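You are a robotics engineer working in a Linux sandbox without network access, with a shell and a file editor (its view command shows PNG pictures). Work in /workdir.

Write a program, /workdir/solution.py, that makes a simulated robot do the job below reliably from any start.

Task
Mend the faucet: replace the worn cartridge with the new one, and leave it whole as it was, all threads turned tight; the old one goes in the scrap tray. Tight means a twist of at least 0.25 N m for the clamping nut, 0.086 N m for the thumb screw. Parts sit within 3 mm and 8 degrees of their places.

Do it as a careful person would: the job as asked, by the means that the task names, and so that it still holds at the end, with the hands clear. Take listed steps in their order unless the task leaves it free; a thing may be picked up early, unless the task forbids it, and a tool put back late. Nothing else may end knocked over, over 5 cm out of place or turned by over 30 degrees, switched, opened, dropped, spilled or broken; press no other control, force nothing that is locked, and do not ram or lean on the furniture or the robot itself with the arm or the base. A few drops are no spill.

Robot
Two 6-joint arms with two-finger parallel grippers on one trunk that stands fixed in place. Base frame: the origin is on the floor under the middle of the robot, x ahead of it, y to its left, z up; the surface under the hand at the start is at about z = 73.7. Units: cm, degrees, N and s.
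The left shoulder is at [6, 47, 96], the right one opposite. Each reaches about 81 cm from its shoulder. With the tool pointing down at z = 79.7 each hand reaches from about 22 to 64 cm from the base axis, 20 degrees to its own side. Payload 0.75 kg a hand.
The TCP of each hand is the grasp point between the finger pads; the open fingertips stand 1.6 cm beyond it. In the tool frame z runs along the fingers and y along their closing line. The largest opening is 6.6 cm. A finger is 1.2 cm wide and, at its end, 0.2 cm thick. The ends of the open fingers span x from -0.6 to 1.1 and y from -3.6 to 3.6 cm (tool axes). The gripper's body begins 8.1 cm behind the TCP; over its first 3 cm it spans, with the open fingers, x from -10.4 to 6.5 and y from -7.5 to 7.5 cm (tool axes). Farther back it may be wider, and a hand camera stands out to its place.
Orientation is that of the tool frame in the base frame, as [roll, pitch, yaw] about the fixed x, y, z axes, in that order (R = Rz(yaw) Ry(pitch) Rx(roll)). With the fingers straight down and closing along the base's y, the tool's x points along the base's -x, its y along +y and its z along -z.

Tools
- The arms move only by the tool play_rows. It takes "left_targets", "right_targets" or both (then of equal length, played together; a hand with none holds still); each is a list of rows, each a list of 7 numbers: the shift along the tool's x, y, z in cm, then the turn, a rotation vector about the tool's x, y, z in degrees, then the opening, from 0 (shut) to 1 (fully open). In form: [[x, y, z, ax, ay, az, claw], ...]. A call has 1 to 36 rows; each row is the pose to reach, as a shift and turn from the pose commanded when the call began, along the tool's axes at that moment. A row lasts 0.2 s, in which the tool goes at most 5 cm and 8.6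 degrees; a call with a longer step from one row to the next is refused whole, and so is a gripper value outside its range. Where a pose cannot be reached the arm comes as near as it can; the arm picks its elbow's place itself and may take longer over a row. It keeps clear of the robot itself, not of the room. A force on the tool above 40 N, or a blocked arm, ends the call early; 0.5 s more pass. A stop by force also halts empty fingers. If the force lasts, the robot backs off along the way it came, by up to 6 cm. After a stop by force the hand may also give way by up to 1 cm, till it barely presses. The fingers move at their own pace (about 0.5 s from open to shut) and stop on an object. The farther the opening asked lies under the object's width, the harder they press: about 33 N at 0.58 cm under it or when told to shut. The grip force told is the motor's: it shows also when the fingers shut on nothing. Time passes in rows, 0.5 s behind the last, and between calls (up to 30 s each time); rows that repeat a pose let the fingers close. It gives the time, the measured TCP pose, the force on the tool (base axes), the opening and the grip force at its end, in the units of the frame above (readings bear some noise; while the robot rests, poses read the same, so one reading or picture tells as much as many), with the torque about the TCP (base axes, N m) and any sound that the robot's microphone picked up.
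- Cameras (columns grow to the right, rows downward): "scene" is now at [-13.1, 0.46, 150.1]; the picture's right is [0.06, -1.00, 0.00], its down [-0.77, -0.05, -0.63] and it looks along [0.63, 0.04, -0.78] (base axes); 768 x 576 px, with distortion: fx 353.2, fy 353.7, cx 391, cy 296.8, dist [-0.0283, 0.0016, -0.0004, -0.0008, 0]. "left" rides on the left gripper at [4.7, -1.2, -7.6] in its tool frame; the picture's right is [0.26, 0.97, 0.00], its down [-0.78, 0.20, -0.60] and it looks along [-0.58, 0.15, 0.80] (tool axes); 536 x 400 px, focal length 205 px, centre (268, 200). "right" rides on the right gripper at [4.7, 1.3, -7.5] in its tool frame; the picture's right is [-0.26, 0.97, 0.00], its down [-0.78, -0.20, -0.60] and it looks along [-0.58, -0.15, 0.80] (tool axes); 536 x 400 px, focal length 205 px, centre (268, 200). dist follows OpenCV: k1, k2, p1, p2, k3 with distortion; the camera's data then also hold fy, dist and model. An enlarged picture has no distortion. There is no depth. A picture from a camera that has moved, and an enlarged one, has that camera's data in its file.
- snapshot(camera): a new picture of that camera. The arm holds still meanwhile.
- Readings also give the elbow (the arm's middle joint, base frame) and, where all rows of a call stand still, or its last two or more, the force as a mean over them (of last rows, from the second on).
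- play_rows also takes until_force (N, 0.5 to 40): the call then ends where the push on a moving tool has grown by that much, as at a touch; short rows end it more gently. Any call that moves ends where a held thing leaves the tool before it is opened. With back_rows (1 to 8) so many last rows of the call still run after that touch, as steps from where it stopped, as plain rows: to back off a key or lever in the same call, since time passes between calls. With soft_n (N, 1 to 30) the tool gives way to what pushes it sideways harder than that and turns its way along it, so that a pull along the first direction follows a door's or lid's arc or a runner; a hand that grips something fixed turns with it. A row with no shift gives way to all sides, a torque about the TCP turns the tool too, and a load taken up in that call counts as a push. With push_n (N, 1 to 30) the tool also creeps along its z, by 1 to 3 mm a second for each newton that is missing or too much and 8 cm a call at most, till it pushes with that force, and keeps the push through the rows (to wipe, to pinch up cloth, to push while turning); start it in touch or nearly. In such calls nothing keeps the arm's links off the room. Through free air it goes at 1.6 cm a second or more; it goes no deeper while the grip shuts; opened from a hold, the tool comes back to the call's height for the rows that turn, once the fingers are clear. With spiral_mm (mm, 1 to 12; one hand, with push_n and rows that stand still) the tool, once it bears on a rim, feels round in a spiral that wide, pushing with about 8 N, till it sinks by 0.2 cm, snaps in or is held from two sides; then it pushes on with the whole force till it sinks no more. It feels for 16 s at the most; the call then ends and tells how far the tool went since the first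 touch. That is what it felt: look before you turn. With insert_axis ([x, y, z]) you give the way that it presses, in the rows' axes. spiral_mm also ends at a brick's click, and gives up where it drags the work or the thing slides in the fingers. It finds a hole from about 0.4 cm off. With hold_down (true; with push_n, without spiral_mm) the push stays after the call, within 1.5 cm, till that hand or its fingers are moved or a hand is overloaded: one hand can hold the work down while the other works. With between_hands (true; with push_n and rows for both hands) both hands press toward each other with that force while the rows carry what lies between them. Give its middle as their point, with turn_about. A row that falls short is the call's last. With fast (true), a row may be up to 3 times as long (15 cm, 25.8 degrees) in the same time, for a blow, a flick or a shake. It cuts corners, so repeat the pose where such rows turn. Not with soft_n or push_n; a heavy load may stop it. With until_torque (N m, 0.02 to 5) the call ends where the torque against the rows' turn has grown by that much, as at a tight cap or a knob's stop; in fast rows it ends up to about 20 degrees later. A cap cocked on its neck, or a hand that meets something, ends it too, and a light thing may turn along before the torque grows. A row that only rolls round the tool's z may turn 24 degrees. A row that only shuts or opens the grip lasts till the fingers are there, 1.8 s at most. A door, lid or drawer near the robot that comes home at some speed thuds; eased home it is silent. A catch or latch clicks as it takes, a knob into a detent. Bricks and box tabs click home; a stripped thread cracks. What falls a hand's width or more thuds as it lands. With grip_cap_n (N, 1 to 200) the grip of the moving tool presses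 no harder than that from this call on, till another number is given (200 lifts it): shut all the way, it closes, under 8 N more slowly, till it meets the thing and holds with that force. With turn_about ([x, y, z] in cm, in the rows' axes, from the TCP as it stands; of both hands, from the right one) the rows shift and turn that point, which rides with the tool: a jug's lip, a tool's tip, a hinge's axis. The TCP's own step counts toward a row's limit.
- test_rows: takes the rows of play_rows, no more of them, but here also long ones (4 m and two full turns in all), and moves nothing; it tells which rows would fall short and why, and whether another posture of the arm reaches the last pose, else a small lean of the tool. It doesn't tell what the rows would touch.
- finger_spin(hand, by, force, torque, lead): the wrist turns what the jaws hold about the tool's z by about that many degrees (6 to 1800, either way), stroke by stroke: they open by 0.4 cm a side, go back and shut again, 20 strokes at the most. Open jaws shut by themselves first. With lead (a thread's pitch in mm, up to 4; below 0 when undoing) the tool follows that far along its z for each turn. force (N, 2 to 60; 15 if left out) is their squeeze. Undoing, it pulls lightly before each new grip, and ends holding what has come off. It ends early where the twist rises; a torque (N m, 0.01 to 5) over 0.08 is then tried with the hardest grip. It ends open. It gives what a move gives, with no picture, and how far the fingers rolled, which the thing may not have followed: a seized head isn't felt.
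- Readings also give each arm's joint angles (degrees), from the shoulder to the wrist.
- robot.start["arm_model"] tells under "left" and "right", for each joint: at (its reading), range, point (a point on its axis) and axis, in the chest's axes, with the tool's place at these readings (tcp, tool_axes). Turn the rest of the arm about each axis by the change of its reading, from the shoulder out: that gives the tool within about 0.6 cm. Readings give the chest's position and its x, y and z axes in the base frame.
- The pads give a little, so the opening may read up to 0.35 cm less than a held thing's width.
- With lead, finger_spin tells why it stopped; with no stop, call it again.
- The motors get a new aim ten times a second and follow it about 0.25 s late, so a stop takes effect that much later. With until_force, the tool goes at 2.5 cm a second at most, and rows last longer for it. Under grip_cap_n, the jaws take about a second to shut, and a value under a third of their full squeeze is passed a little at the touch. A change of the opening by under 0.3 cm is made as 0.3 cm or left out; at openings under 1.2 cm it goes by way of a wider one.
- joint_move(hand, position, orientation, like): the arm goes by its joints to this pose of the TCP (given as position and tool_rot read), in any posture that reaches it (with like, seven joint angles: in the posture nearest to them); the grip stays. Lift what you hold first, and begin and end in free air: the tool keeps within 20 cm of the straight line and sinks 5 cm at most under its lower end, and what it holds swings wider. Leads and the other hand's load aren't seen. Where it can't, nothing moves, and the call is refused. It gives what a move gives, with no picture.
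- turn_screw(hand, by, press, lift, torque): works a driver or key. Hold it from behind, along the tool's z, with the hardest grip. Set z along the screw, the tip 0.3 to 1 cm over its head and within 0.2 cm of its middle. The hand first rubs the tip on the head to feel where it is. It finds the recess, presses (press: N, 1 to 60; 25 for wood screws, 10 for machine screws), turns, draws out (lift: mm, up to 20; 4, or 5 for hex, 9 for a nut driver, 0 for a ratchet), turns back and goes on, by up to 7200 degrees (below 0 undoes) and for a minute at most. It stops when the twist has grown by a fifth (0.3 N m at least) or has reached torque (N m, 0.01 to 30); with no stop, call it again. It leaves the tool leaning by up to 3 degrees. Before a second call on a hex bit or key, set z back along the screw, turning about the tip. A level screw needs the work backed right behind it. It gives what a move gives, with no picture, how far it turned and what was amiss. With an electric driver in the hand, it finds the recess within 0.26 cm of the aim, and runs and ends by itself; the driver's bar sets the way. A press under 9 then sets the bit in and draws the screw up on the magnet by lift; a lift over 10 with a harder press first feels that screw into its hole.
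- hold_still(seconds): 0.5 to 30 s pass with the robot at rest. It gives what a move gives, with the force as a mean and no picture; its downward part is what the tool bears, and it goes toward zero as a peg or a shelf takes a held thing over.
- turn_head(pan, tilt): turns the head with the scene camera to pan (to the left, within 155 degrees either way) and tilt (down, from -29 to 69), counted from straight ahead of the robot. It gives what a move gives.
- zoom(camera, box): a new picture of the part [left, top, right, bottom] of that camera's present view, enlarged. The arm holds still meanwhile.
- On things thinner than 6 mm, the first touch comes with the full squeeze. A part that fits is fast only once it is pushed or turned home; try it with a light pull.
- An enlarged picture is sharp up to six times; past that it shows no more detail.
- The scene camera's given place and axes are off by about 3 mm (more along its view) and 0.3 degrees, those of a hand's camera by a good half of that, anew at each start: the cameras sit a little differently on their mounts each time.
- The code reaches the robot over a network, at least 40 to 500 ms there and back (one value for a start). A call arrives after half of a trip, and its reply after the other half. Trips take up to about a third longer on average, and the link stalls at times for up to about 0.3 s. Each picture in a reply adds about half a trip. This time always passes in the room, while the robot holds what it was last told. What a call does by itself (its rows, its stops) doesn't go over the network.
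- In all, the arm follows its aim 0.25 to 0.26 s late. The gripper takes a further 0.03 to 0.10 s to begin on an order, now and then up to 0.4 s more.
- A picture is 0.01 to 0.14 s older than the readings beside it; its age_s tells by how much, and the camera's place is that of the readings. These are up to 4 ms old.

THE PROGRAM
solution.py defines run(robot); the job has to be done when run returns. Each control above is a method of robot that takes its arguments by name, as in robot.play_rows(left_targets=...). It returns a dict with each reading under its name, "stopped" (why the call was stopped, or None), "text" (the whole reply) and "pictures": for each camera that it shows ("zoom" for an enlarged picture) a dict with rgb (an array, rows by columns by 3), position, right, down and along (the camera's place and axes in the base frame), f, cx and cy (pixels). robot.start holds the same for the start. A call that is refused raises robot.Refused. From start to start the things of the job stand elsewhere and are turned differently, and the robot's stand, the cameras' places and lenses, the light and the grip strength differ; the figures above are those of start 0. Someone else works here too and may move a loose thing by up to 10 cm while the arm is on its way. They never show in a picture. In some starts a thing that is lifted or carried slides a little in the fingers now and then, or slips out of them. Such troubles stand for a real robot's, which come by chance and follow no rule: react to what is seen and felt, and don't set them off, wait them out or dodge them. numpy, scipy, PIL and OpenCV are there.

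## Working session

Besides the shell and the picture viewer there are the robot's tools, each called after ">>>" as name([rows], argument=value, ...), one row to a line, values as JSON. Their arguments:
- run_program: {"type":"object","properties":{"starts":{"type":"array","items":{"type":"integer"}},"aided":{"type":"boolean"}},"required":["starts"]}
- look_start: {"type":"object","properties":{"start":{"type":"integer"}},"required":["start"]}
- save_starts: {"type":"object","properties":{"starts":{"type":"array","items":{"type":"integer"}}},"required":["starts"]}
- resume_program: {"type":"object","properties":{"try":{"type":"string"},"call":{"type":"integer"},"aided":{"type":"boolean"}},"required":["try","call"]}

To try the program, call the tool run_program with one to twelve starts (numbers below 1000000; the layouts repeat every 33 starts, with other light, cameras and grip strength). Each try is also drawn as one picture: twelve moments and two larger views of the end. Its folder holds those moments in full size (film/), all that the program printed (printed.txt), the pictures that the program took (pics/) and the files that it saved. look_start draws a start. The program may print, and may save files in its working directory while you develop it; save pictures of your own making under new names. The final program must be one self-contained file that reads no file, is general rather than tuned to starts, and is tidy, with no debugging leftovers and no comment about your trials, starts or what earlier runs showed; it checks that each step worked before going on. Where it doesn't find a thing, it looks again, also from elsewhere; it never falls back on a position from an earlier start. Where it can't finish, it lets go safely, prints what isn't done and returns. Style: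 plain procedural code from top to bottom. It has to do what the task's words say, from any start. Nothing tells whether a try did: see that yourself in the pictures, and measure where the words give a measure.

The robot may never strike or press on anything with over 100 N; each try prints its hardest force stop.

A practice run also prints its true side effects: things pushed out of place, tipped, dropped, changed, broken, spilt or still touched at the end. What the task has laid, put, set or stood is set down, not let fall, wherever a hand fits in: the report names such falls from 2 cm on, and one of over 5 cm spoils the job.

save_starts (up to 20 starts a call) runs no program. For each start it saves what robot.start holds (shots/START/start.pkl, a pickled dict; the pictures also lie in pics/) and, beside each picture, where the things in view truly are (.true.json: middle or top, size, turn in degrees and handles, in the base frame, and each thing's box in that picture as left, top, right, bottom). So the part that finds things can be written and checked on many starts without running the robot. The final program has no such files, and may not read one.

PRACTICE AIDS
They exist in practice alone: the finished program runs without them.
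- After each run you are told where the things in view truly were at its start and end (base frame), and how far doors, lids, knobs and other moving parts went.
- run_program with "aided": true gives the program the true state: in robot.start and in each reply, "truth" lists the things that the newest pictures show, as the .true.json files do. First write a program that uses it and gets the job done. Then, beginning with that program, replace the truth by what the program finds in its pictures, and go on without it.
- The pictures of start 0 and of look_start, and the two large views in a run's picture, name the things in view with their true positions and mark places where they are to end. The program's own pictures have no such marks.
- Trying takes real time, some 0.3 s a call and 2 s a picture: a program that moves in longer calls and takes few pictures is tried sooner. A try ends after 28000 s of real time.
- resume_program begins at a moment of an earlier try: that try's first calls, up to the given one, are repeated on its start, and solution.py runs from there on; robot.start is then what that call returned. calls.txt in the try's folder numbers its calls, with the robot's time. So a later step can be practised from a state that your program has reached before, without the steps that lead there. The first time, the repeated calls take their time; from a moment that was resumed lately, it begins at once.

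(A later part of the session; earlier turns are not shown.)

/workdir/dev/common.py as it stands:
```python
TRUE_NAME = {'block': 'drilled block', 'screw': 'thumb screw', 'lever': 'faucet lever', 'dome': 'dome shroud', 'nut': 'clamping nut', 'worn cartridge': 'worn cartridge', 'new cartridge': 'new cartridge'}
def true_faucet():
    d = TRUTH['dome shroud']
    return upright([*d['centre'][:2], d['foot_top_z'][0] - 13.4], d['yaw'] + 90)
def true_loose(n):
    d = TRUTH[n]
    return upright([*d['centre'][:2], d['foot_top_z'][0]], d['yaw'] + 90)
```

```bash
cd /workdir && ls && wc -l src/*.py && cat dev/mk.py && cat dev/x8.py dev/x11.py && cat dev/sub.py
```

```text
dev
pics
runs
shots
solution.py
src
src_backup_1
src_backup_2
src_backup_3
src_backup_4
src_backup_5
src_backup_6
src_backup_7
start0
tmp
  119 src/a_geom.py
   59 src/b_shapes.py
  162 src/c_fit.py
  178 src/d_arm.py
  132 src/e_look.py
  243 src/f_find.py
  250 src/g_plan.py
  345 src/h_steps.py
  207 src/i_job.py
 1695 total
"""python3 dev/mk.py dev/xN.py [try call]  -> solution.py"""
import sys,glob,pickle,base64
src=''.join(open(f).read() for f in sorted(glob.glob('/workdir/src/*.py')))
src=src.replace('def run(robot):','def real_run(robot):')
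src+=open('/workdir/dev/wrap.py').read()
if len(sys.argv)>2:
    c=int(sys.argv[3]); src+='BASE=%d\nSTATE=%r\n'%(c,base64.b64encode(pickle.load(open('/workdir/runs/%s/check.pkl'%sys.argv[2],'rb'))[c]))
else: src+='BASE=0\n'
src+=open('/workdir/dev/common.py').read()+open(sys.argv[1]).read()
open('/workdir/solution.py','w').write(src)
compile(src,'s','exec')
def main(robot):
    real_run(robot)

def main(robot):
    rng = np.random.default_rng(int(abs(robot.start['left_position'][0] * 1000 + robot.start['right_position'][1] * 7777)) + SEED)
    real = Logged.__getattr__(robot, 'play_rows'); S = dict(n=0, armed=None, seen=set())
    def play_rows(**kw):
        job = JOB[0]; side = 'left' if 'left_targets' in kw else 'right'; arm = job.arms[side]; rows = kw[side + '_targets']
        if arm.held and arm.held not in job.mounted and kw.get('fast'):
            if job.done not in S['seen']:
                S['seen'].add(job.done); S['armed'] = int(rng.integers(3, 42)) if rng.random() < 0.5 else None
            if S['armed'] is not None:
                k = S['armed']
                if k >= len(rows): S['armed'] -= len(rows)
                else:
                    S['armed'] = None
                    rows = [list(r) for r in rows[:k + 3]]
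                    for r in rows[k:]: r[6] = min((WIDTH[arm.held] + 0.8) / 6.6, 1)
                    real(fast=True, **{side + '_targets': rows})
                    r = real(**{side + '_targets': [[0, 0, 0, 0, 0, 0, 0]] * 4})
                    t = TRUTH.get(TRUE_NAME[arm.held], {})
                    tell('DROP', arm.held, np.round(r[side + '_position']), '->', t.get('centre'), t.get('tilt'))
                    return dict(r, stopped='left')
        return real(**kw)
    robot.play_rows = play_rows
    real_run(robot)
SEED = 11
def sub(path, old, new, count=1):
    path='/workdir/'+path
    s=open(path).read()
    assert old in s, (path, old)
    open(path,'w').write(s.replace(old,new,count))
def redef(path, name, new):
    """replace a top-level function"""
    import re
    path='/workdir/'+path
    s=open(path).read()
    m=re.search(r'^def %s\(.*?(?=^\S|\Z)'%name, s, re.S|re.M)
    assert m, name
    tail='\n\n' if m.end()<len(s) else ''
    open(path,'w').write(s[:m.start()]+(new.strip('\n')+'\n'+tail if new else '')+s[m.end():])
```

```bash
cd /workdir && cat src/f_find.py
```

```text
# ---------------------------------------------------------------- finding things on the table

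ROUGH_LEVEL = 73.7
CELL = 0.5
GRID = np.dstack([*np.meshgrid(np.arange(12, 80, CELL), np.arange(-70, 80, CELL), indexing="ij"), np.zeros((136, 300))])


def at_places(cells, places):
    return sample(cells.astype(np.float32), ((places - GRID[0, 0]) / CELL)[..., 1::-1])


def pan_to(place):
    return float(np.degrees(np.arctan2(place[1], place[0] + 15)))


def scene_view(job, pan):
    """A view is a picture with its camera's name and pose, and the whole picture that it was cut from."""
    job.robot.turn_head(pan=pan, tilt=55)
    whole = job.robot.snapshot(camera="scene")["pictures"]["scene"]
    field = apply(upright(whole["position"] * [1, 1, 0], pan), [[x, y, ROUGH_LEVEL] for x in (35, 85) for y in (-50, 50)])
    picture = close_up(job.robot, "scene", whole, apply(inverse(camera_pose(whole)), field), 0)
    return SimpleNamespace(name="scene", picture=picture, camera=camera_pose(picture), whole=whole)


def hand_view(arm):
    picture = hand_picture(arm)
    return SimpleNamespace(name=arm.side, picture=picture, camera=tool_pose(arm) @ arm.camera, whole=picture)


def known_things(job):
    things = [(PLINTH, np.eye(4)), (faucet_shape(job.mounted), job.faucet), (TRAY, job.tray), (LEAFLET, job.leaflet)]
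    return [thing for thing in things if thing[1] is not None] + [(SHAPE[name], pose) for name, pose in job.loose.items()]


def covers_in(job, view):
    covers = [(shape, inverse(view.camera) @ pose) for shape, pose in known_things(job)]
    return covers + (hand_covers(job, job.arms[view.name]) if view.name in job.arms else [])


def top_view(view, level, covers):
    """The log colour that the view shows at each cell of the grid on this level, and whether it sees that cell."""
    rgb = np.asarray(view.picture["rgb"], np.float32)
    clear = np.pad(np.ones(np.array(rgb.shape[:2]) - 2, np.uint8), 1)
    for shape, pose in covers:
        for piece in shape:
            corners = apply(pose, np.vstack([piece["corners"], piece["edges"][:, :3]]))
            if (corners[:, 2] > 0).sum() > 2:
                cv2.fillConvexPoly(clear, cv2.convexHull(project(view.picture, corners[corners[:, 2] > 0]).astype(np.int32)), 0)
    points = apply(inverse(view.camera), GRID + UP * level)
    pixels = project(view.picture, points) - 0.5
    seen = (sample(cv2.erode(clear, np.ones((5, 5))), pixels) > 0) & (points[..., 2] > 3)
    return np.log(sample(cv2.GaussianBlur(rgb, (0, 0), 1.2), pixels) + 5), seen


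def hues_against(colours, background):
    """Redness and blueness of each cell, against the usual hue of the background cells."""
    hues = colours[..., ::2] - colours[..., 1:2]
    return hues - np.median(hues[background], axis=0) if background.any() else hues * 0


def rectangles(vote, half, count):
    """The best places for a rectangle with positive votes within it and negative ones round it, as (score, pose)."""
    offsets = np.dstack(np.meshgrid(*[np.arange(-30, 31) * CELL] * 2, indexing="ij"))
    scores = []
    for yaw in range(0, 180, 5):
        outside = (abs(offsets @ turn([0, 0, yaw])[:2, :2]) - half).max(axis=2)
        inner, border = (cv2.filter2D(vote.astype(np.float32), -1, mask / (outside < 0).sum()) for mask in (outside < 0, abs(outside - 0.8) < 0.8))
        scores.append(np.where(inner > 0.18, inner - border, 0))
    yaws, scores = np.argmax(scores, axis=0) * 5, np.max(scores, axis=0)
    peaks = np.argwhere((scores == ndimage.maximum_filter(scores, 21)) & (scores > 0.25))
    return sorted([(scores[i, j], upright(GRID[i, j], yaws[i, j])) for i, j in peaks], key=lambda item: -item[0])[:count]


def slab_places(job, view):
    """Places where something like the stand's dark slab lies on the green table."""
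    colours, seen = top_view(view, ROUGH_LEVEL + 5.5, covers_in(job, view))
    green = seen & (colours[..., 1] - colours[..., 0] > 0.1) & (colours[..., 1] - colours[..., 2] > -0.12) & (np.linalg.norm(GRID, axis=2) < 60)
    if not green.any():
        return []
    redness, shade = hues_against(colours, green)[..., 0], colours[..., 1] - np.median(colours[green][:, 1])
    slab = (abs(redness - 0.43) < 0.24) & (abs(shade + 0.55) < 0.65)
    return [raised(pose, ROUGH_LEVEL) for _, pose in rectangles(seen * np.where(slab, 1, np.where(redness < 0.15, -1, -0.3)), (8, 10.3), 6)]


def find_faucet(job, view):
    shape, back = faucet_shape(job.mounted), inverse(view.camera)
    for rough in slab_places(job, view):
        picture = close_up(job.robot, view.name, view.whole, points_of(shape, back @ rough), 22)
        fits = []
        for side in (0, 90, 180, 270):
            guesses = [back @ rough @ upright(UP * height, side + yaw) for height in (-1, 1) for yaw in range(-22, 23, 2)]
            fits.append(search(picture, shape, guesses, 80, [3, 3, 3, 0.3, 0.3, 5], [(PLINTH, back)], (0, 0, 8), 2))
        levers = [fit(picture, SHAPE["lever"], pose @ frame(UP * SEAT["lever"]), [0.1, 0.1, 0.1, 1, 1, 1], reach=3)[1] for pose, _ in fits]
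        pose, support = fits[np.argmax(np.add(levers, [2 * support for _, support in fits]))]
        keep(picture, shape, pose, [], "faucet %.2f" % support); print("faucet", np.array([f[1] for f in fits]), np.array(levers))  # dev
        if support > 0.45:
            pose = view.camera @ pose
            return upright(apply(pose, UP * 8) - UP * 8, yaw_of(pose))
    return None


def on_level(view, pose, point, level):
    """A pose moved along the line of sight till this point of it lies on the level."""
    ray = point - view.camera[:3, 3]
    return frame(ray * (level - point[2]) / ray[2]) @ pose


def find_leaflet(job, view):
    faucet = inverse(view.camera) @ job.faucet
    poses = [faucet @ upright([x, y, 0], yaw) for x in (12, 20, 28) for y in range(-30, 31, 10) for yaw in range(-24, 25, 2)]
    pose, support = search(view.picture, LEAFLET, poses, 40, [5, 5, 5, 1, 1, 3], covers_in(job, view))
    pose = view.camera @ pose
    print("leaflet %.2f" % support)  # dev
    return on_level(view, upright(pose[:3, 3], yaw_of(pose)), pose[:3, 3], job.faucet[2, 3]) if support > 0.5 else None


def map_table(job, view):
    """Where the view shows bare table, and points round whatever else lies on it."""
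    colours, seen = top_view(view, job.faucet[2, 3], covers_in(job, view))
    usual = job.bare if job.bare is not None else np.linalg.norm(GRID[..., :2] - job.faucet[:2, 3], axis=2) < 28
    alike = np.linalg.norm(hues_against(colours, seen & usual), axis=2) < 0.17
    bare = ndimage.binary_opening(ndimage.median_filter(seen & alike, 3), iterations=2)
    other = ndimage.binary_opening(seen & ~bare, iterations=3)
    return bare, GRID[other & ndimage.binary_dilation(bare)] + UP * (job.faucet[2, 3] + 2.3)


def tray_votes(job, view):
    """For each cell: 1 where the view shows the tray's red, -1 where it shows the table."""
    colours, seen = top_view(view, job.faucet[2, 3] + 1.5, [cover for cover in covers_in(job, view) if cover[0] is not TRAY])
    red = seen & (colours[..., 0] - colours[..., 1] > 0.7) & (colours[..., 1] - colours[..., 2] < 0.35)
    return 1.0 * red - (seen & (np.linalg.norm(hues_against(colours, seen & job.bare & ~red), axis=2) < 0.2) & ~red)


def find_tray(job, view):
    for score, pose in rectangles(tray_votes(job, view) * table_area(job), (6.7, 5.2), 1):
        print("tray %.2f" % score, pose[:2, 3], yaw_of(pose))  # dev
        return raised(pose, job.faucet[2, 3])
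    return None


def within_tray(job, points, margin):
    return (abs(apply(inverse(job.tray), points)[..., :2]) < np.array([6.5, 5]) - margin).all(axis=-1)


def tray_is_there(job, view):
    votes = tray_votes(job, view)[within_tray(job, GRID, 1)]
    print("tray votes", (votes < 0).sum(), (votes > 0).sum(), len(votes))  # dev
    return (votes < 0).sum() <= 0.12 * (votes > 0).sum()


def table_area(job):
    """The cells over the table, with the strip that the robot's plinth hides from its head."""
    cells = np.argwhere(job.bare)
    hull = cv2.convexHull(np.vstack([cells, cells[cells[:, 0] < cells[:, 0].min() + 4] - [16, 0]])[:, ::-1].astype(np.int32))
    return cv2.fillConvexPoly(np.zeros(job.bare.shape, np.uint8), hull, 1) > 0


def odd_spots(job, view, name):
    """Places on the table, the stand and the tray where something small stands out, as (how much, place)."""
    spots, covers = [], covers_in(job, view)
    high_covers = [([piece for piece in shape if not any(piece is low for low in STAND[:3] + TRAY)], pose) for shape, pose in covers]
    for pose, height, half in ((job.faucet, 0, None), (job.faucet, 6.13, (7.5, 10)), (job.tray, 0.4, (6.5, 5))):
        level = pose[2, 3] + height
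        colours, seen = top_view(view, level + 1.2, high_covers if half else covers)
        if half:
            area = seen = seen & (abs(apply(inverse(pose), GRID)[..., :2]) < np.array(half) - 0.5).all(axis=2)
            hues = hues_against(colours, seen)
            odd = colours[..., 1] - (np.median(colours[seen][:, 1]) if seen.any() else 0) > 0.4
        else:
            area, hues = table_area(job), hues_against(colours, seen & job.bare)
            odd = np.linalg.norm(hues, axis=2) > 0.2
        mask = (seen & (hues[..., 1] > 0.3 if name == "new cartridge" else odd)).astype(np.float32)
        peaks = ndimage.gaussian_filter(mask, 2.2) - 1.3 * ndimage.gaussian_filter(mask, 7)
        found = np.argwhere((peaks == ndimage.maximum_filter(peaks, 9)) & (peaks > 0.05) & area)
        spots += [(peaks[i, j], GRID[i, j] + UP * level) for i, j in found]
    return spots


def resting_poses(name, place):
    """The poses in which a part can rest with its bulk over this place."""
    poses = []
    for tip, roll in RESTS[name]:
        for yaw in (0,) if name in ROUND and tip != 90 else range(0, 360, 15):
            pose = frame(axes=turn([0, 0, yaw]) @ turn([0, tip, 0]) @ turn([0, 0, roll]))
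            poses.append(frame(place - [*apply(pose, UP * 1.5)[:2], points_of(SHAPE[name], pose)[:, 2].min()]) @ pose)
    return poses


def perched_poses(job, name):
    """The poses in which a part can have come to rest on the faucet, short of its seat."""
    tips = [np.eye(3)] + [turn(15 * turn([0, 0, way])[0]) for way in range(0, 360, 45)]
    yaws = (0,) if name in ROUND else range(0, 360, 15)
    return [seat_of(job, name) @ frame(UP * height, tip) @ upright(0, yaw) for height in (1, 2.5, 4, 5.5) for tip in tips for yaw in yaws]


def match_part(job, view, name, poses):
    back = inverse(view.camera)
    shape, poses, covers = SHAPE[name], [back @ pose for pose in poses], covers_in(job, view)
    picture = close_up(job.robot, view.name, view.whole, np.vstack([points_of(shape, pose) for pose in poses]), 20)
    pose, support = search(picture, shape, poses, 56, [1, 1, 1, 3, 3, 8], covers, (0, 0, 1.5), 10)
    support *= min(1, 0.3 + len(outline(picture, shape, pose, covers)) / (len(outline(picture, shape, pose)) + 1))
    keep(picture, SHAPE[name], pose, covers, "%s %.2f" % (name, support)); print("   match", name, "%.2f" % support, (view.camera @ pose)[:3, 3])  # dev
    return view.camera @ pose, support


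def find_part(job, view, name):
    """The pose of a loose part in this view, or None."""
    spots = sorted(odd_spots(job, view, name), key=lambda spot: length((spot[1] - job.last_seen)[:2]) / 150 - spot[0])
    print("   spots", [(round(float(a), 2), b) for a, b in spots[:8]])  # dev
    choices = [resting_poses(name, place) for _, place in spots[:8]]
    if fell_on_faucet(job):
        choices.append(perched_poses(job, name))
    best = (None, 0.48)
    for poses in choices:
        best = max(best, match_part(job, view, name, poses), key=lambda item: item[1])
        if best[1] > 0.6:
            break
    return best[0]


def fell_on_faucet(job):
    return length((job.last_seen - job.faucet[:3, 3])[:2]) < 7


def seat_error(job, name):
    """By how much the head sees a part stand over its seat on the faucet and turned from it; None where it isn't seen there."""
    view = scene_view(job, pan_to(job.faucet[:3, 3]))
    faucet, others = inverse(view.camera) @ job.faucet, {part: height for part, height in job.mounted.items() if part != name}
    picture = close_up(job.robot, "scene", view.whole, apply(faucet, [UP * 2, UP * 23]), 10)
    covers = [(faucet_shape({**others, name: 0})[len(STAND):], faucet)]
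    faucet = search(picture, STAND, [faucet], 24, [1, 1, 1, 0.3, 0.3, 0.5], covers, (0, 0, 10))[0]
    covers = [(faucet_shape(others), faucet)]
    fits = [fit(picture, SHAPE[name], faucet @ upright(UP * (SEAT[name] + height), yaw), [0.05, 0.05, 0.3, 1.5, 1.5, 4], covers, 4)
            for height in np.arange(0, 3.1, 0.2) for yaw in ((-10, -5, 0, 5, 10) if name == "lever" else (0,))]
    fits += [fit(picture, SHAPE[name], pose @ frame(axes=turn([x, y, 0])), [0.08, 0.08, 0.3, 1.5, 1.5, 4], covers, 4)
             for pose, _ in sorted(fits, key=lambda item: -item[1])[:4] for x in (-3, 0, 3) for y in (-3, 0, 3)]
    pose, support = max(fits, key=lambda item: item[1])
    keep(picture, SHAPE[name], pose, covers, "seat %.2f" % support)  # dev
    pose = inverse(faucet) @ pose
    print("   seat", name, "%.2f" % support, pose[:3, 3] - UP * SEAT[name], turn_of(pose), np.array([f[1] for f in fits][:16])); tr(TRUE_NAME[name])  # dev
    return (pose[2, 3] - SEAT[name], yaw_of(pose)) if support > 0.36 else None
```

```bash
cd /workdir && cat src/i_job.py
```

```text
# ---------------------------------------------------------------- the steps of the job; each tells whether it is done

def survey(job, name):
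    """Find the faucet, the leaflet, the bare table, the scrap tray and the spare part."""
    job.faucet, job.loose = None, {}
    for view in look_around(job, np.array([38, 9, ROUGH_LEVEL])):
        job.faucet = find_faucet(job, view)
        if job.faucet is not None:
            job.worker, job.helper = sorted(job.arms.values(), key=lambda arm: spread(arm, job.faucet))
            job.leaflet = find_leaflet(job, view)
            job.bare, job.clutter = map_table(job, view)
            locate_tray(job)
            locate(job, name)
            job.clutter = map_table(job, view)[1]
            return True
    raise Stuck("the faucet isn't to be found")


def holder(job, name):
    return next((arm for arm in job.arms.values() if arm.held == name), None)


def clear_round(job, name):
    """Move the other loose parts that lie close to this one away from it."""
    for other, pose in list(job.loose.items()):
        plan = other != name and length((pose - job.loose[name])[:2, 3]) < 10 and plan_grip(job, job.arms.values(), other, pose)
        if plan:
            pick_up(job, plan[0], other, plan[1])
            lay_down(job, plan[0], pose[:3, 3])


def find_missing(job, name):
    if holder(job, name) is None and name not in job.mounted and name not in job.loose:
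        locate(job, name)


def stand_up(job, arm):
    """Set a part that had fallen over down on its foot, or else in such a way that the next grip can."""
    name = arm.held

    def is_handy(spot):
        plan = plan_grip(job, job.arms.values(), name, spot)
        return plan and tilt_of(plan[1]) > 118

    lay_down(job, arm, arm.shoulder * [1, 0.6, 1] + [40, 0, 0], is_handy)
    forget(job, name)


def fetch(job, name, arms, goals):
    """Get a part into a hand, if possible so that one of these arms can take it on to a goal; gives the arm that has it."""
    find_missing(job, name)
    if name in job.mounted:
        take_off(job, name, goals)
    elif name in job.loose:
        fallen = tilt_of(job.loose[name]) > 30 and name not in ("screw", "worn cartridge")
        plan = not fallen and plan_grip(job, arms, name, job.loose[name], goals) or plan_grip(job, job.arms.values(), name, job.loose[name])
        if not plan:
            clear_round(job, name)
            forget(job, name)
            raise Mishap(f"the {name} lies out of reach")
        pick_up(job, plan[0], name, plan[1])
        if fallen:
            stand_up(job, plan[0])
            raise Mishap(f"the {name} had fallen over")
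    return holder(job, name)


def deliver(job, name, goals, arms, put):
    """Take a part to its goal, or else to a place from which one of these arms can take it there; tells whether it has arrived."""
    arm = fetch(job, name, arms, goals)
    goal = easiest(job, arm, name, inverse(arm.hold), goals, obstacles(job))[1]
    if goal is not None and any(arm is other for other in arms) and put(job, arm, goal):
        return True
    lay_down(job, arm, [28, 0, 0], lambda spot: plan_grip(job, arms, name, spot, goals))
    return False


def remove(job, name):
    """Take a part off the faucet and lay it aside, in such a way that it can be put back with one grip."""
    find_missing(job, name)
    if name not in job.loose or job.loose[name][2, 3] > job.faucet[2, 3] + 5:
        aside = (job.faucet[:3, 3] + job.worker.shoulder + [40, 0, 0]) / 2
        lay_down(job, fetch(job, name, [job.worker], None), aside, lambda pose: plan_grip(job, [job.worker], name, pose, goals_of(job, name)))
    return True


def is_in_tray(job, name):
    return name in job.loose and within_tray(job, apply(job.loose[name], UP * 2.5), 1)


def scrap(job, name):
    """Set a part down in the scrap tray; one that has fallen into it is left only if the fingers can't get at it."""
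    find_missing(job, name)
    return job.tries > 5 and is_in_tray(job, name) or deliver(job, name, goals_of(job, name), job.arms.values(), set_down)


def check_scrap(job, name):
    """Look whether a part is still in the scrap tray, and put it back if it isn't."""
    if job.tries == 0:
        forget(job, name)
    locate_tray(job)
    find_missing(job, name)
    return is_in_tray(job, name) or scrap(job, name)


def check_seat(job, name, allowed):
    """Have the head look whether a part sits in its place, at most this high over it."""
    park(job, job.worker)
    error = seat_error(job, name)
    if error is None:
        del job.mounted[name]
        job.last_seen = job.faucet[:3, 3]
        raise Mishap(f"the {name} isn't on the faucet")
    if error[0] < allowed and (name != "lever" or abs(error[1]) < 6):
        return True
    job.mounted[name] = error[0]
    return False


def install(job, name):
    if name not in job.mounted and not deliver(job, name, goals_of(job, name), [job.worker], put_on):
        return False
    if not check_seat(job, name, SEATED[name]):
        take_off(job, name)
        raise Mishap(f"the {name} didn't sit right")
    return True


def tighten(job, name):
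    if name not in job.mounted and not install(job, name):
        return False
    if not screw_in(job, job.worker, name):
        take_off(job, name)
        raise Mishap(f"the {name} didn't get tight")
    return name == "screw" or check_seat(job, name, 0.33)


STEPS = [(survey, "new cartridge"), (remove, "screw"), (remove, "lever"), (remove, "dome"), (remove, "nut"), (scrap, "worn cartridge"),
         (install, "new cartridge"), (tighten, "nut"), (install, "dome"), (install, "lever"), (tighten, "screw"),
         (check_scrap, "worn cartridge")]


def take_stock(job):
    """After a mishap: note what has left the fingers, let go of what is still on the faucet, and look for what wasn't there."""
    for arm in job.arms.values():
        missed, arm.sought = arm.sought, None
        if has_lost(arm):
            arm.held, job.last_seen = None, tool_pose(arm)[:3, 3]
            set_grip(arm, FULL_WIDTH)
        elif arm.held in job.mounted:
            release(arm)
        elif missed in job.mounted:
            check_seat(job, missed, SEATED.get(missed, 0.5))


def persist(job, step, name):
    """Try a step till it has worked."""
    for job.tries in range(14):
        try:
            checkpoint(job, step.__name__ + " " + name)  # dev
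            take_stock(job)
            if step(job, name):
                return
        except (Mishap, job.robot.Refused) as mishap:
            print(f"Trying again: {mishap}")
            tell("[%d] MISHAP %s" % (len(LOG) + BASE, mishap))  # dev
    raise Stuck("too many tries failed")


def withdraw(job):
    """Set down whatever a hand still holds, and take both arms out of the way."""
    for arm in 2 * list(job.arms.values()):
        try:
            take_stock(job)
            if arm.held:
                lay_down(job, arm, tool_pose(arm)[:3, 3])
            park(job, arm)
        except (Mishap, Stuck, job.robot.Refused) as trouble:
            print(f"The {arm.side} arm isn't out of the way yet: {trouble}")


def new_job(robot):
    return SimpleNamespace(robot=robot, arms={side: make_arm(robot, side) for side in ("left", "right")}, worker=None, helper=None,
                           faucet=None, tray=None, leaflet=None, bare=None, clutter=np.zeros((0, 3)), loose={}, done=0, tries=0,
                           mounted=dict.fromkeys(["worn cartridge", "nut", "dome", "lever", "screw"], 0.0),
                           last_seen=np.array([24, 3, ROUGH_LEVEL]))


def run(robot):
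    job = new_job(robot)
    if BASE: job = restore(robot)  # dev
    JOB[:] = [job]  # dev
    try:
        for arm in job.arms.values():
            if BASE: break  # dev
            swing_to(arm, rest_pose(arm))
        for step, name in STEPS[job.done:]:
            persist(job, step, name)
            job.done += 1
        print("The faucet is mended, and the worn cartridge is in the scrap tray.")
    except (Stuck, robot.Refused) as trouble:
        print(f"Giving up: {trouble}")
        tell("STUCK", trouble)  # dev
        print("Not done:", ", ".join(f"{step.__name__} the {name}" for step, name in STEPS[max(job.done, 1):]))
    withdraw(job)
```

```bash
cd /workdir && cat src/h_steps.py
```

```text
def locate_tray(job):
    near = job.faucet[:3, 3] - [0, 20, 0] if job.tray is None else job.tray[:3, 3]
    for view in look_around(job, near):
        tray = find_tray(job, view)
        if tray is not None:
            job.tray = tray
            return
    raise Stuck("the scrap tray isn't to be found")


def forget(job, name):
    if name in job.loose:
        job.last_seen = job.loose.pop(name)[:3, 3]


def locate(job, name):
    """Find a part that is in no known place: back on the faucet if it fell there, or else lying about."""
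    if fell_on_faucet(job):
        park(job, job.worker)
        error = seat_error(job, name)
        if error and error[0] < CAUGHT[name]:
            job.mounted[name] = error[0]
            return
    for view in look_around(job, job.last_seen):
        pose = find_part(job, view, name)
        if pose is not None:
            job.loose[name] = tidied(name, pose)
            print("located", name, pose[:3, 3], "tilt", tilt_of(pose)); tr(TRUE_NAME[name])  # dev
            return
    raise Stuck(f"the {name} isn't to be found")


# ---------------------------------------------------------------- handling the parts

ENTRY = {"new cartridge": 1.96, "nut": 2.1, "dome": 2.8, "lever": 1.95, "screw": 1.2}  # over its seat, a part meets a narrow fit
CAUGHT = {"worn cartridge": 1.3, "new cartridge": 1.3, "nut": 0.75, "dome": 0.8, "lever": 0.7, "screw": 0.6}  # under this height it has entered that fit
SEATED = {"new cartridge": 0.55, "nut": 0.8, "dome": 0.35, "lever": 0.38, "screw": 0.6}  # and under this it is in place
WIGGLE = {"new cartridge": 6, "nut": 10, "dome": 10, "lever": 6, "screw": 0}
PUSHES = {"new cartridge": (0, 3, 6, 9, 12, 16), "dome": (0, 4, 8, 12, 16, 20), "lever": (0, 2, 4)}
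STANDS_UP = {"worn cartridge": 20, "new cartridge": 20, "nut": 40, "dome": 30, "lever": 40, "screw": 0}  # let go at less tilt, it stands
PITCH = {"nut": 0.15, "screw": 0.07}
THREAD_TURNS = 3.3
TIGHT = {"nut": 0.25, "screw": 0.086}  # N m
FEELING_LEAN = 15  # when the hand leans more, the joints' friction blurs the twist that it feels, and the slipping grip has to set it


def height_over(arm, pose):
    return (tool_pose(arm) @ arm.hold - pose)[2, 3]


def clear_of_faucet(job, arm, place, gap):
    """The tool's pose that holds its part straight over this place, with this gap to the faucet's top."""
    return raised(place, faucet_top(job) + gap - points_of(SHAPE[arm.held], place)[:, 2].min()) @ inverse(arm.hold)


def grasp(arm, name, pose, force=200):
    """Shut the fingers on a part; where they catch on something wider under it, try a little higher."""
    start, arm.sought = tool_pose(arm), name
    width = width_in(name, inverse(pose) @ start)
    for height in (0, 0.25, 0.5):
        if height:
            settle(arm, raised(start, height), 0.1)
        set_grip(arm, 0, force)
        show(arm, "grasp " + name)  # dev
        excess = arm.width - width + 0.1
        if abs(excess) < (0.4 if tilt_of(pose) < 30 else 0.65):
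            arm.held, arm.hold, arm.span, arm.sought = name, inverse(tool_pose(arm)) @ pose, width, None
            return
        set_grip(arm, max(open_width(width), min(arm.width + 0.6, FULL_WIDTH)))
        if excess < 0:
            break
    raise Mishap(f"the fingers didn't get hold of the {name}")


def release(arm):
    move(arm, tool_pose(arm), push=0)
    set_grip(arm, open_width(arm.span))
    arm.held = None


def light_step(arm):
    """How far past a touch the hand may be sent down for it to bear on with some 6 N."""
    return float(np.clip(6 * np.radians(leverage(arm, arm.angles) ** 2 / STIFFNESS).sum(), 0.25, 0.7))


def work_down(arm, target, twist, push=0):
    """Let the held part down by one step toward the target, twisting it to and fro; gives how far it sank."""
    before = height_over(arm, target)
    goal = raised(target, before - light_step(arm))
    path = between(tool_pose(arm), goal @ inverse(arm.hold), 0.3, 5)
    if twist:
        path += [goal @ upright(0, twist * a) @ inverse(arm.hold) for a in (0.6, 1, 0.4, -0.4, -1, -0.4, 0.4, 0.7, 0, -0.5, 0)]
    follow(arm, path, push)
    print("      down", twist, push, (tool_pose(arm) @ arm.hold - target)[:3, 3], arm.robot.last[arm.side + "_force"], TRUTH.get(TRUE_NAME[arm.held], {}).get("centre"))  # dev
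    return before - height_over(arm, target)


def lower(arm, target, floor, twist=0):
    """Let the held part down till it bears on something or is only floor cm over the target."""
    while height_over(arm, target) > floor:
        if work_down(arm, target, 0) < 0.3 * light_step(arm) and (not twist or work_down(arm, target, twist) < 0.12):
            break


def over_faucet(job, name, grip):
    """The pose of a grip on a mounted part, raised till the fingertips are clear of the faucet's top."""
    place = place_on_faucet(job, name)
    return raised(place @ grip, max(faucet_top(job) + 1.2 - place[2, 3] - TIP[name], 2))


def reach_mounted(job, arm, name, grip):
    above, goal = over_faucet(job, name, grip), place_on_faucet(job, name) @ grip
    take_turn(job, arm)
    set_grip(arm, FULL_WIDTH)
    travel(job, arm, above)
    sight(job, arm)
    set_grip(arm, open_width(WIDTH[name] + (1.2 if name == "screw" else 0)))
    settle(arm, above, 0.2)
    arm.sought = name
    move(arm, goal, 1.0)
    settle(arm, goal, 0.12)


def swivel(arm, place, name, lean, last, push=None):
    """Swing the hand round a part's axis to this yaw."""
    middle = heading_to(arm, place[:3, 3]) - yaw_of(place)
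    first = middle + wrap(yaw_of(inverse(place) @ tool_pose(arm)) + 180 - middle)
    count = int(abs(last - first) / (8 if lean else 20 if push is None else 15)) + 1
    follow(arm, [place @ grip_on(name, yaw, lean) for yaw in np.linspace(first, last, count + 1)[1:]], push)


def comes_free(arm, pull):
    """Try the held part with a pull."""
    before = tool_pose(arm)
    move(arm, raised(before, 0.7), 0.3, push=-pull)
    show(arm, "pulled %d %.2f" % (pull, (tool_pose(arm) - before)[2, 3])); tr(TRUE_NAME[arm.held])  # dev
    return (tool_pose(arm) - before)[2, 3] > 0.3


def unscrew(job, arm, name):
    """Undo a thread stroke by stroke."""
    turns = job.mounted[name] / PITCH[name]
    lean, low, high = plan_strokes(job, arm, name)
    print("strokes", name, lean, low, high)  # dev
    reach_mounted(job, arm, name, grip_on(name, low, lean))
    while True:
        grasp(arm, name, place_on_faucet(job, name))
        turns += (high - low) / 360
        job.mounted[name] = min(turns, THREAD_TURNS) * PITCH[name]
        place = place_on_faucet(job, name)
        swivel(arm, place, name, lean, high, 0)
        show(arm, "turned %.2f" % turns); tr(TRUE_NAME[name])  # dev
        release(arm)
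        if turns > THREAD_TURNS:
            break
        swivel(arm, place, name, lean, low)
        settle(arm, place @ grip_on(name, low, lean), 0.15)
    move(arm, over_faucet(job, name, grip_on(name, high, lean)), 1.0)


def take_off(job, name, goals=None):
    """Free a part and draw it straight up off the faucet, if possible with a fairly upright grip that can take it on to one of the goals."""
    if name in PITCH:
        unscrew(job, job.worker, name)
    place = place_on_faucet(job, name)
    plan = plan_grip(job, [job.worker], name, place, goals)
    if goals and (not plan or tilt_of(plan[1]) < 140):
        plan = plan_grip(job, [job.worker], name, place)
    if not plan:
        raise Stuck(f"the {name} is out of reach")
    arm, grip = plan
    reach_mounted(job, arm, name, grip)
    grasp(arm, name, place)
    if not any(comes_free(arm, pull) for pull in range(1, 7 if name in ("nut", "lever", "screw") else 27, 5)):
        job.mounted[name] = 0.0
        raise Mishap(f"the {name} doesn't come off")
    del job.mounted[name]
    place = upright(place[:3, 3], yaw_of(tool_pose(arm) @ arm.hold))
    for pull in (0, 0, 0, 5, 10, 15):
        if height_over(arm, place) < 1.5:
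            move(arm, raised(place, height_over(arm, place) + 1.2) @ inverse(arm.hold), 0.4, push=-pull)
    move(arm, clear_of_faucet(job, arm, place, 1.2), 0.6, push=0)
    check_hold(job, arm)
    tr(TRUE_NAME[name])  # dev


def at_rest(name, pose):
    """The pose into which a part sinks when it is let go in this one."""
    rest = tilted(pose, 0 if tilt_of(pose) < STANDS_UP[name] + 5 else 90 if tilt_of(pose) < 135 else 180)
    return tidied(name, raised(rest, points_of(SHAPE[name], pose)[:, 2].min() - points_of(SHAPE[name], rest)[:, 2].min()))


def set_down(job, arm, target):
    name = arm.held
    travel(job, arm, raised(target, 3.5) @ inverse(arm.hold))
    check_hold(job, arm)
    if within_tray(job, target[:3, 3], 0) and not tray_is_there(job, hand_view(arm)):
        locate_tray(job)
        if not within_tray(job, target[:3, 3], 3):
            raise Mishap("the scrap tray has been moved")
    move(arm, raised(target, 0.9) @ inverse(arm.hold), 0.8)
    lower(arm, target, -2)
    pose = tool_pose(arm) @ arm.hold
    print("set down", name, pose[:3, 3], "over", height_over(arm, target), "tilt", tilt_of(pose)); tr(TRUE_NAME[name])  # dev
    if abs(height_over(arm, target)) > 1.3:
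        job.bare &= np.linalg.norm(GRID[..., :2] - target[:2, 3], axis=2) > 4
        raise Mishap(f"the {name} finds no footing there")
    release(arm)
    job.loose[name] = at_rest(name, pose)
    move(arm, raised(tool_pose(arm), 4), 1.0)
    return True


def lay_down(job, arm, toward, suits=None):
    """Set the held part down on bare table: upright if the grip allows, and if possible so that it suits, or at least can be taken again."""
    name = arm.held

    def is_well_placed(spot, wish):
        outward = turn([0, 0, heading_to(arm, spot[:3, 3])])[:, 0]
        return all(wish(frame(outward * margin) @ at_rest(name, spot)) for margin in (2, 0))

    wishes = [wish for wish in (suits, lambda pose: plan_grip(job, job.arms.values(), name, pose)) if wish]
    for tilts in (range(0, STANDS_UP[name], 9), (90, 75, 110, 60, 45, 180, 25)):
        for wish, tilt in itertools.product(wishes, tilts):
            for spot in itertools.islice(free_spots(job, arm, toward, tilt), 90):
                if is_well_placed(spot, wish):
                    return set_down(job, arm, spot)
    raise Stuck(f"there is no room for the {name}")


def confirm(job, arm, name, grip, span):
    """Have the hand's camera make sure of a loose part's place."""
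    expected = job.loose[name]
    if not look_at_loose(job, arm, name, span):
        forget(job, name)
        raise Mishap(f"the {name} is no longer where it was")
    pose = job.loose[name]
    if length((pose - expected)[:2, 3]) > 2.5 or length(turn_of(inverse(expected) @ pose)) > 25 or not reaches(arm, pose @ grip):
        raise Mishap(f"the {name} lies otherwise than it seemed")


def pick_up(job, arm, name, grip):
    take_turn(job, arm)
    set_grip(arm, FULL_WIDTH)
    travel(job, arm, raised(job.loose[name] @ grip, 5.5))
    confirm(job, arm, name, grip, 70)
    set_grip(arm, open_width(width_in(name, grip)))
    settle(arm, raised(job.loose[name] @ grip, 4), 0.25)
    move(arm, raised(job.loose[name] @ grip, 0.5), 1.0)
    confirm(job, arm, name, grip, 30)
    settle(arm, job.loose[name] @ grip, 0.12)
    grasp(arm, name, job.loose[name])
    del job.loose[name]
    move(arm, raised(tool_pose(arm), 3), 0.5, push=0)
    check_hold(job, arm)
    tr(TRUE_NAME[name])  # dev


def insert(job, arm, target):
    """Bring the held part down from over its target, feeling round in a spiral if need be; tells whether it has entered its fit."""
    name = arm.held
    for attempt in range(12):
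        aside = frame(0.13 * np.sqrt(max(attempt - 1, 0)) * turn([0, 0, 137.5 * attempt])[0]) @ target
        settle(arm, raised(aside, ENTRY[name] + 0.45) @ inverse(arm.hold))
        lower(arm, aside, 0.15, WIGGLE[name])
        if name == "screw":
            check_hold(job, arm)
        print("   insert", name, attempt, "%.2f" % height_over(arm, target)); tr(TRUE_NAME[name])  # dev
        if height_over(arm, target) < CAUGHT[name]:
            return True
        move(arm, raised(aside, ENTRY[name] + 0.45) @ inverse(arm.hold), 0.5, push=0)
        check_hold(job, arm)
    print(f"The {name} doesn't go in; it will be taken anew.")
    tell("[%d] NO FIT %s" % (len(LOG) + BASE, name))  # dev
    return False


def put_on(job, arm, target):
    """Fit the held part and press it home, the dome till it snaps on; tells whether it went in."""
    name, arm.snapped = arm.held, False
    travel(job, arm, clear_of_faucet(job, arm, target, 1.0))
    check_hold(job, arm)
    settle(arm, clear_of_faucet(job, arm, target, 0.6), 0.15)
    if not insert(job, arm, aim_at_hole(job, arm, target) if name == "screw" else target):
        return False
    for push in PUSHES.get(name, ()):
        work_down(arm, target, 5, push)
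        if height_over(arm, target) < (-0.6 if name == "dome" else 0.1) or arm.snapped and push:
            break
    release(arm)
    job.mounted[name] = THREAD_TURNS * PITCH.get(name, 0)
    tr(TRUE_NAME[name])  # dev
    move(arm, raised(tool_pose(arm), 3), 1.0)
    return True


def twist_of(arm):
    """The torque that the wrist's last joint puts on the held part about the vertical, clockwise."""
    axis = tool_pose(arm)[:3, 2]
    readings = [arm.torque] + [note(arm, arm.robot.hold_still(seconds=0.5))[arm.side + "_torque"] for _ in range(2)]
    return float(np.mean(readings, axis=0) @ axis / axis[2])


def pull_tight(job, arm, name, lean, first, last):
    """One stroke in small steps, with a grip that slips at about twice the twist asked for; tells whether that twist was felt."""
    place, (step, force) = seat_of(job, name), {"nut": (2.5, 27), "screw": (5, 32)}[name]
    swivel(arm, place, name, lean, first - step)
    idle, twist = twist_of(arm), 0
    grasp(arm, name, place, force)
    for yaw in np.arange(first - step, last + step, -step)[:12]:
        swivel(arm, place, name, lean, yaw - step, 0)
        twist = max(twist, twist_of(arm) - idle)
        show(arm, "tight idle %.3f twist %.3f lag %s" % (idle, twist, TRACE[-1][4] - TRACE[-1][5])); tr(TRUE_NAME[name])  # dev
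        if twist > 1.8 * TIGHT[name] and lean < FEELING_LEAN:
            break
    release(arm)
    return twist > 1.3 * TIGHT[name]


def screw_in(job, arm, name):
    """Run a thread down with a light grip that slips once it is home, then pull it tight; tells whether it got tight."""
    lean, low, high = plan_strokes(job, arm, name)
    print("strokes", name, lean, low, high)  # dev
    reach_mounted(job, arm, name, grip_on(name, high, lean))
    angle_left, pulls = 360 * job.mounted[name] / PITCH[name] + (0 if lean < FEELING_LEAN else 60), 0
    while pulls < 8:
        place = place_on_faucet(job, name)
        if angle_left > 0:
            stroke = min(angle_left, high - low)
            grasp(arm, name, place, 12 if pulls < 2 else 22)
            swivel(arm, place, name, lean, high - stroke, 3)
            show(arm, "in %.0f lag %s" % (angle_left, (TRACE[-1][4] - TRACE[-1][5]))); tr(TRUE_NAME[name])  # dev
            angle_left -= stroke
            job.mounted[name] = angle_left / 360 * PITCH[name]
            release(arm)
        elif pull_tight(job, arm, name, lean, high, low) or (lean >= FEELING_LEAN and pulls):
            break
        else:
            angle_left, pulls = 90, pulls + 1
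        swivel(arm, place, name, lean, high)
        settle(arm, place @ grip_on(name, high, lean), 0.15)
    move(arm, raised(tool_pose(arm), 2), 1.0)
    return pulls < 8
```

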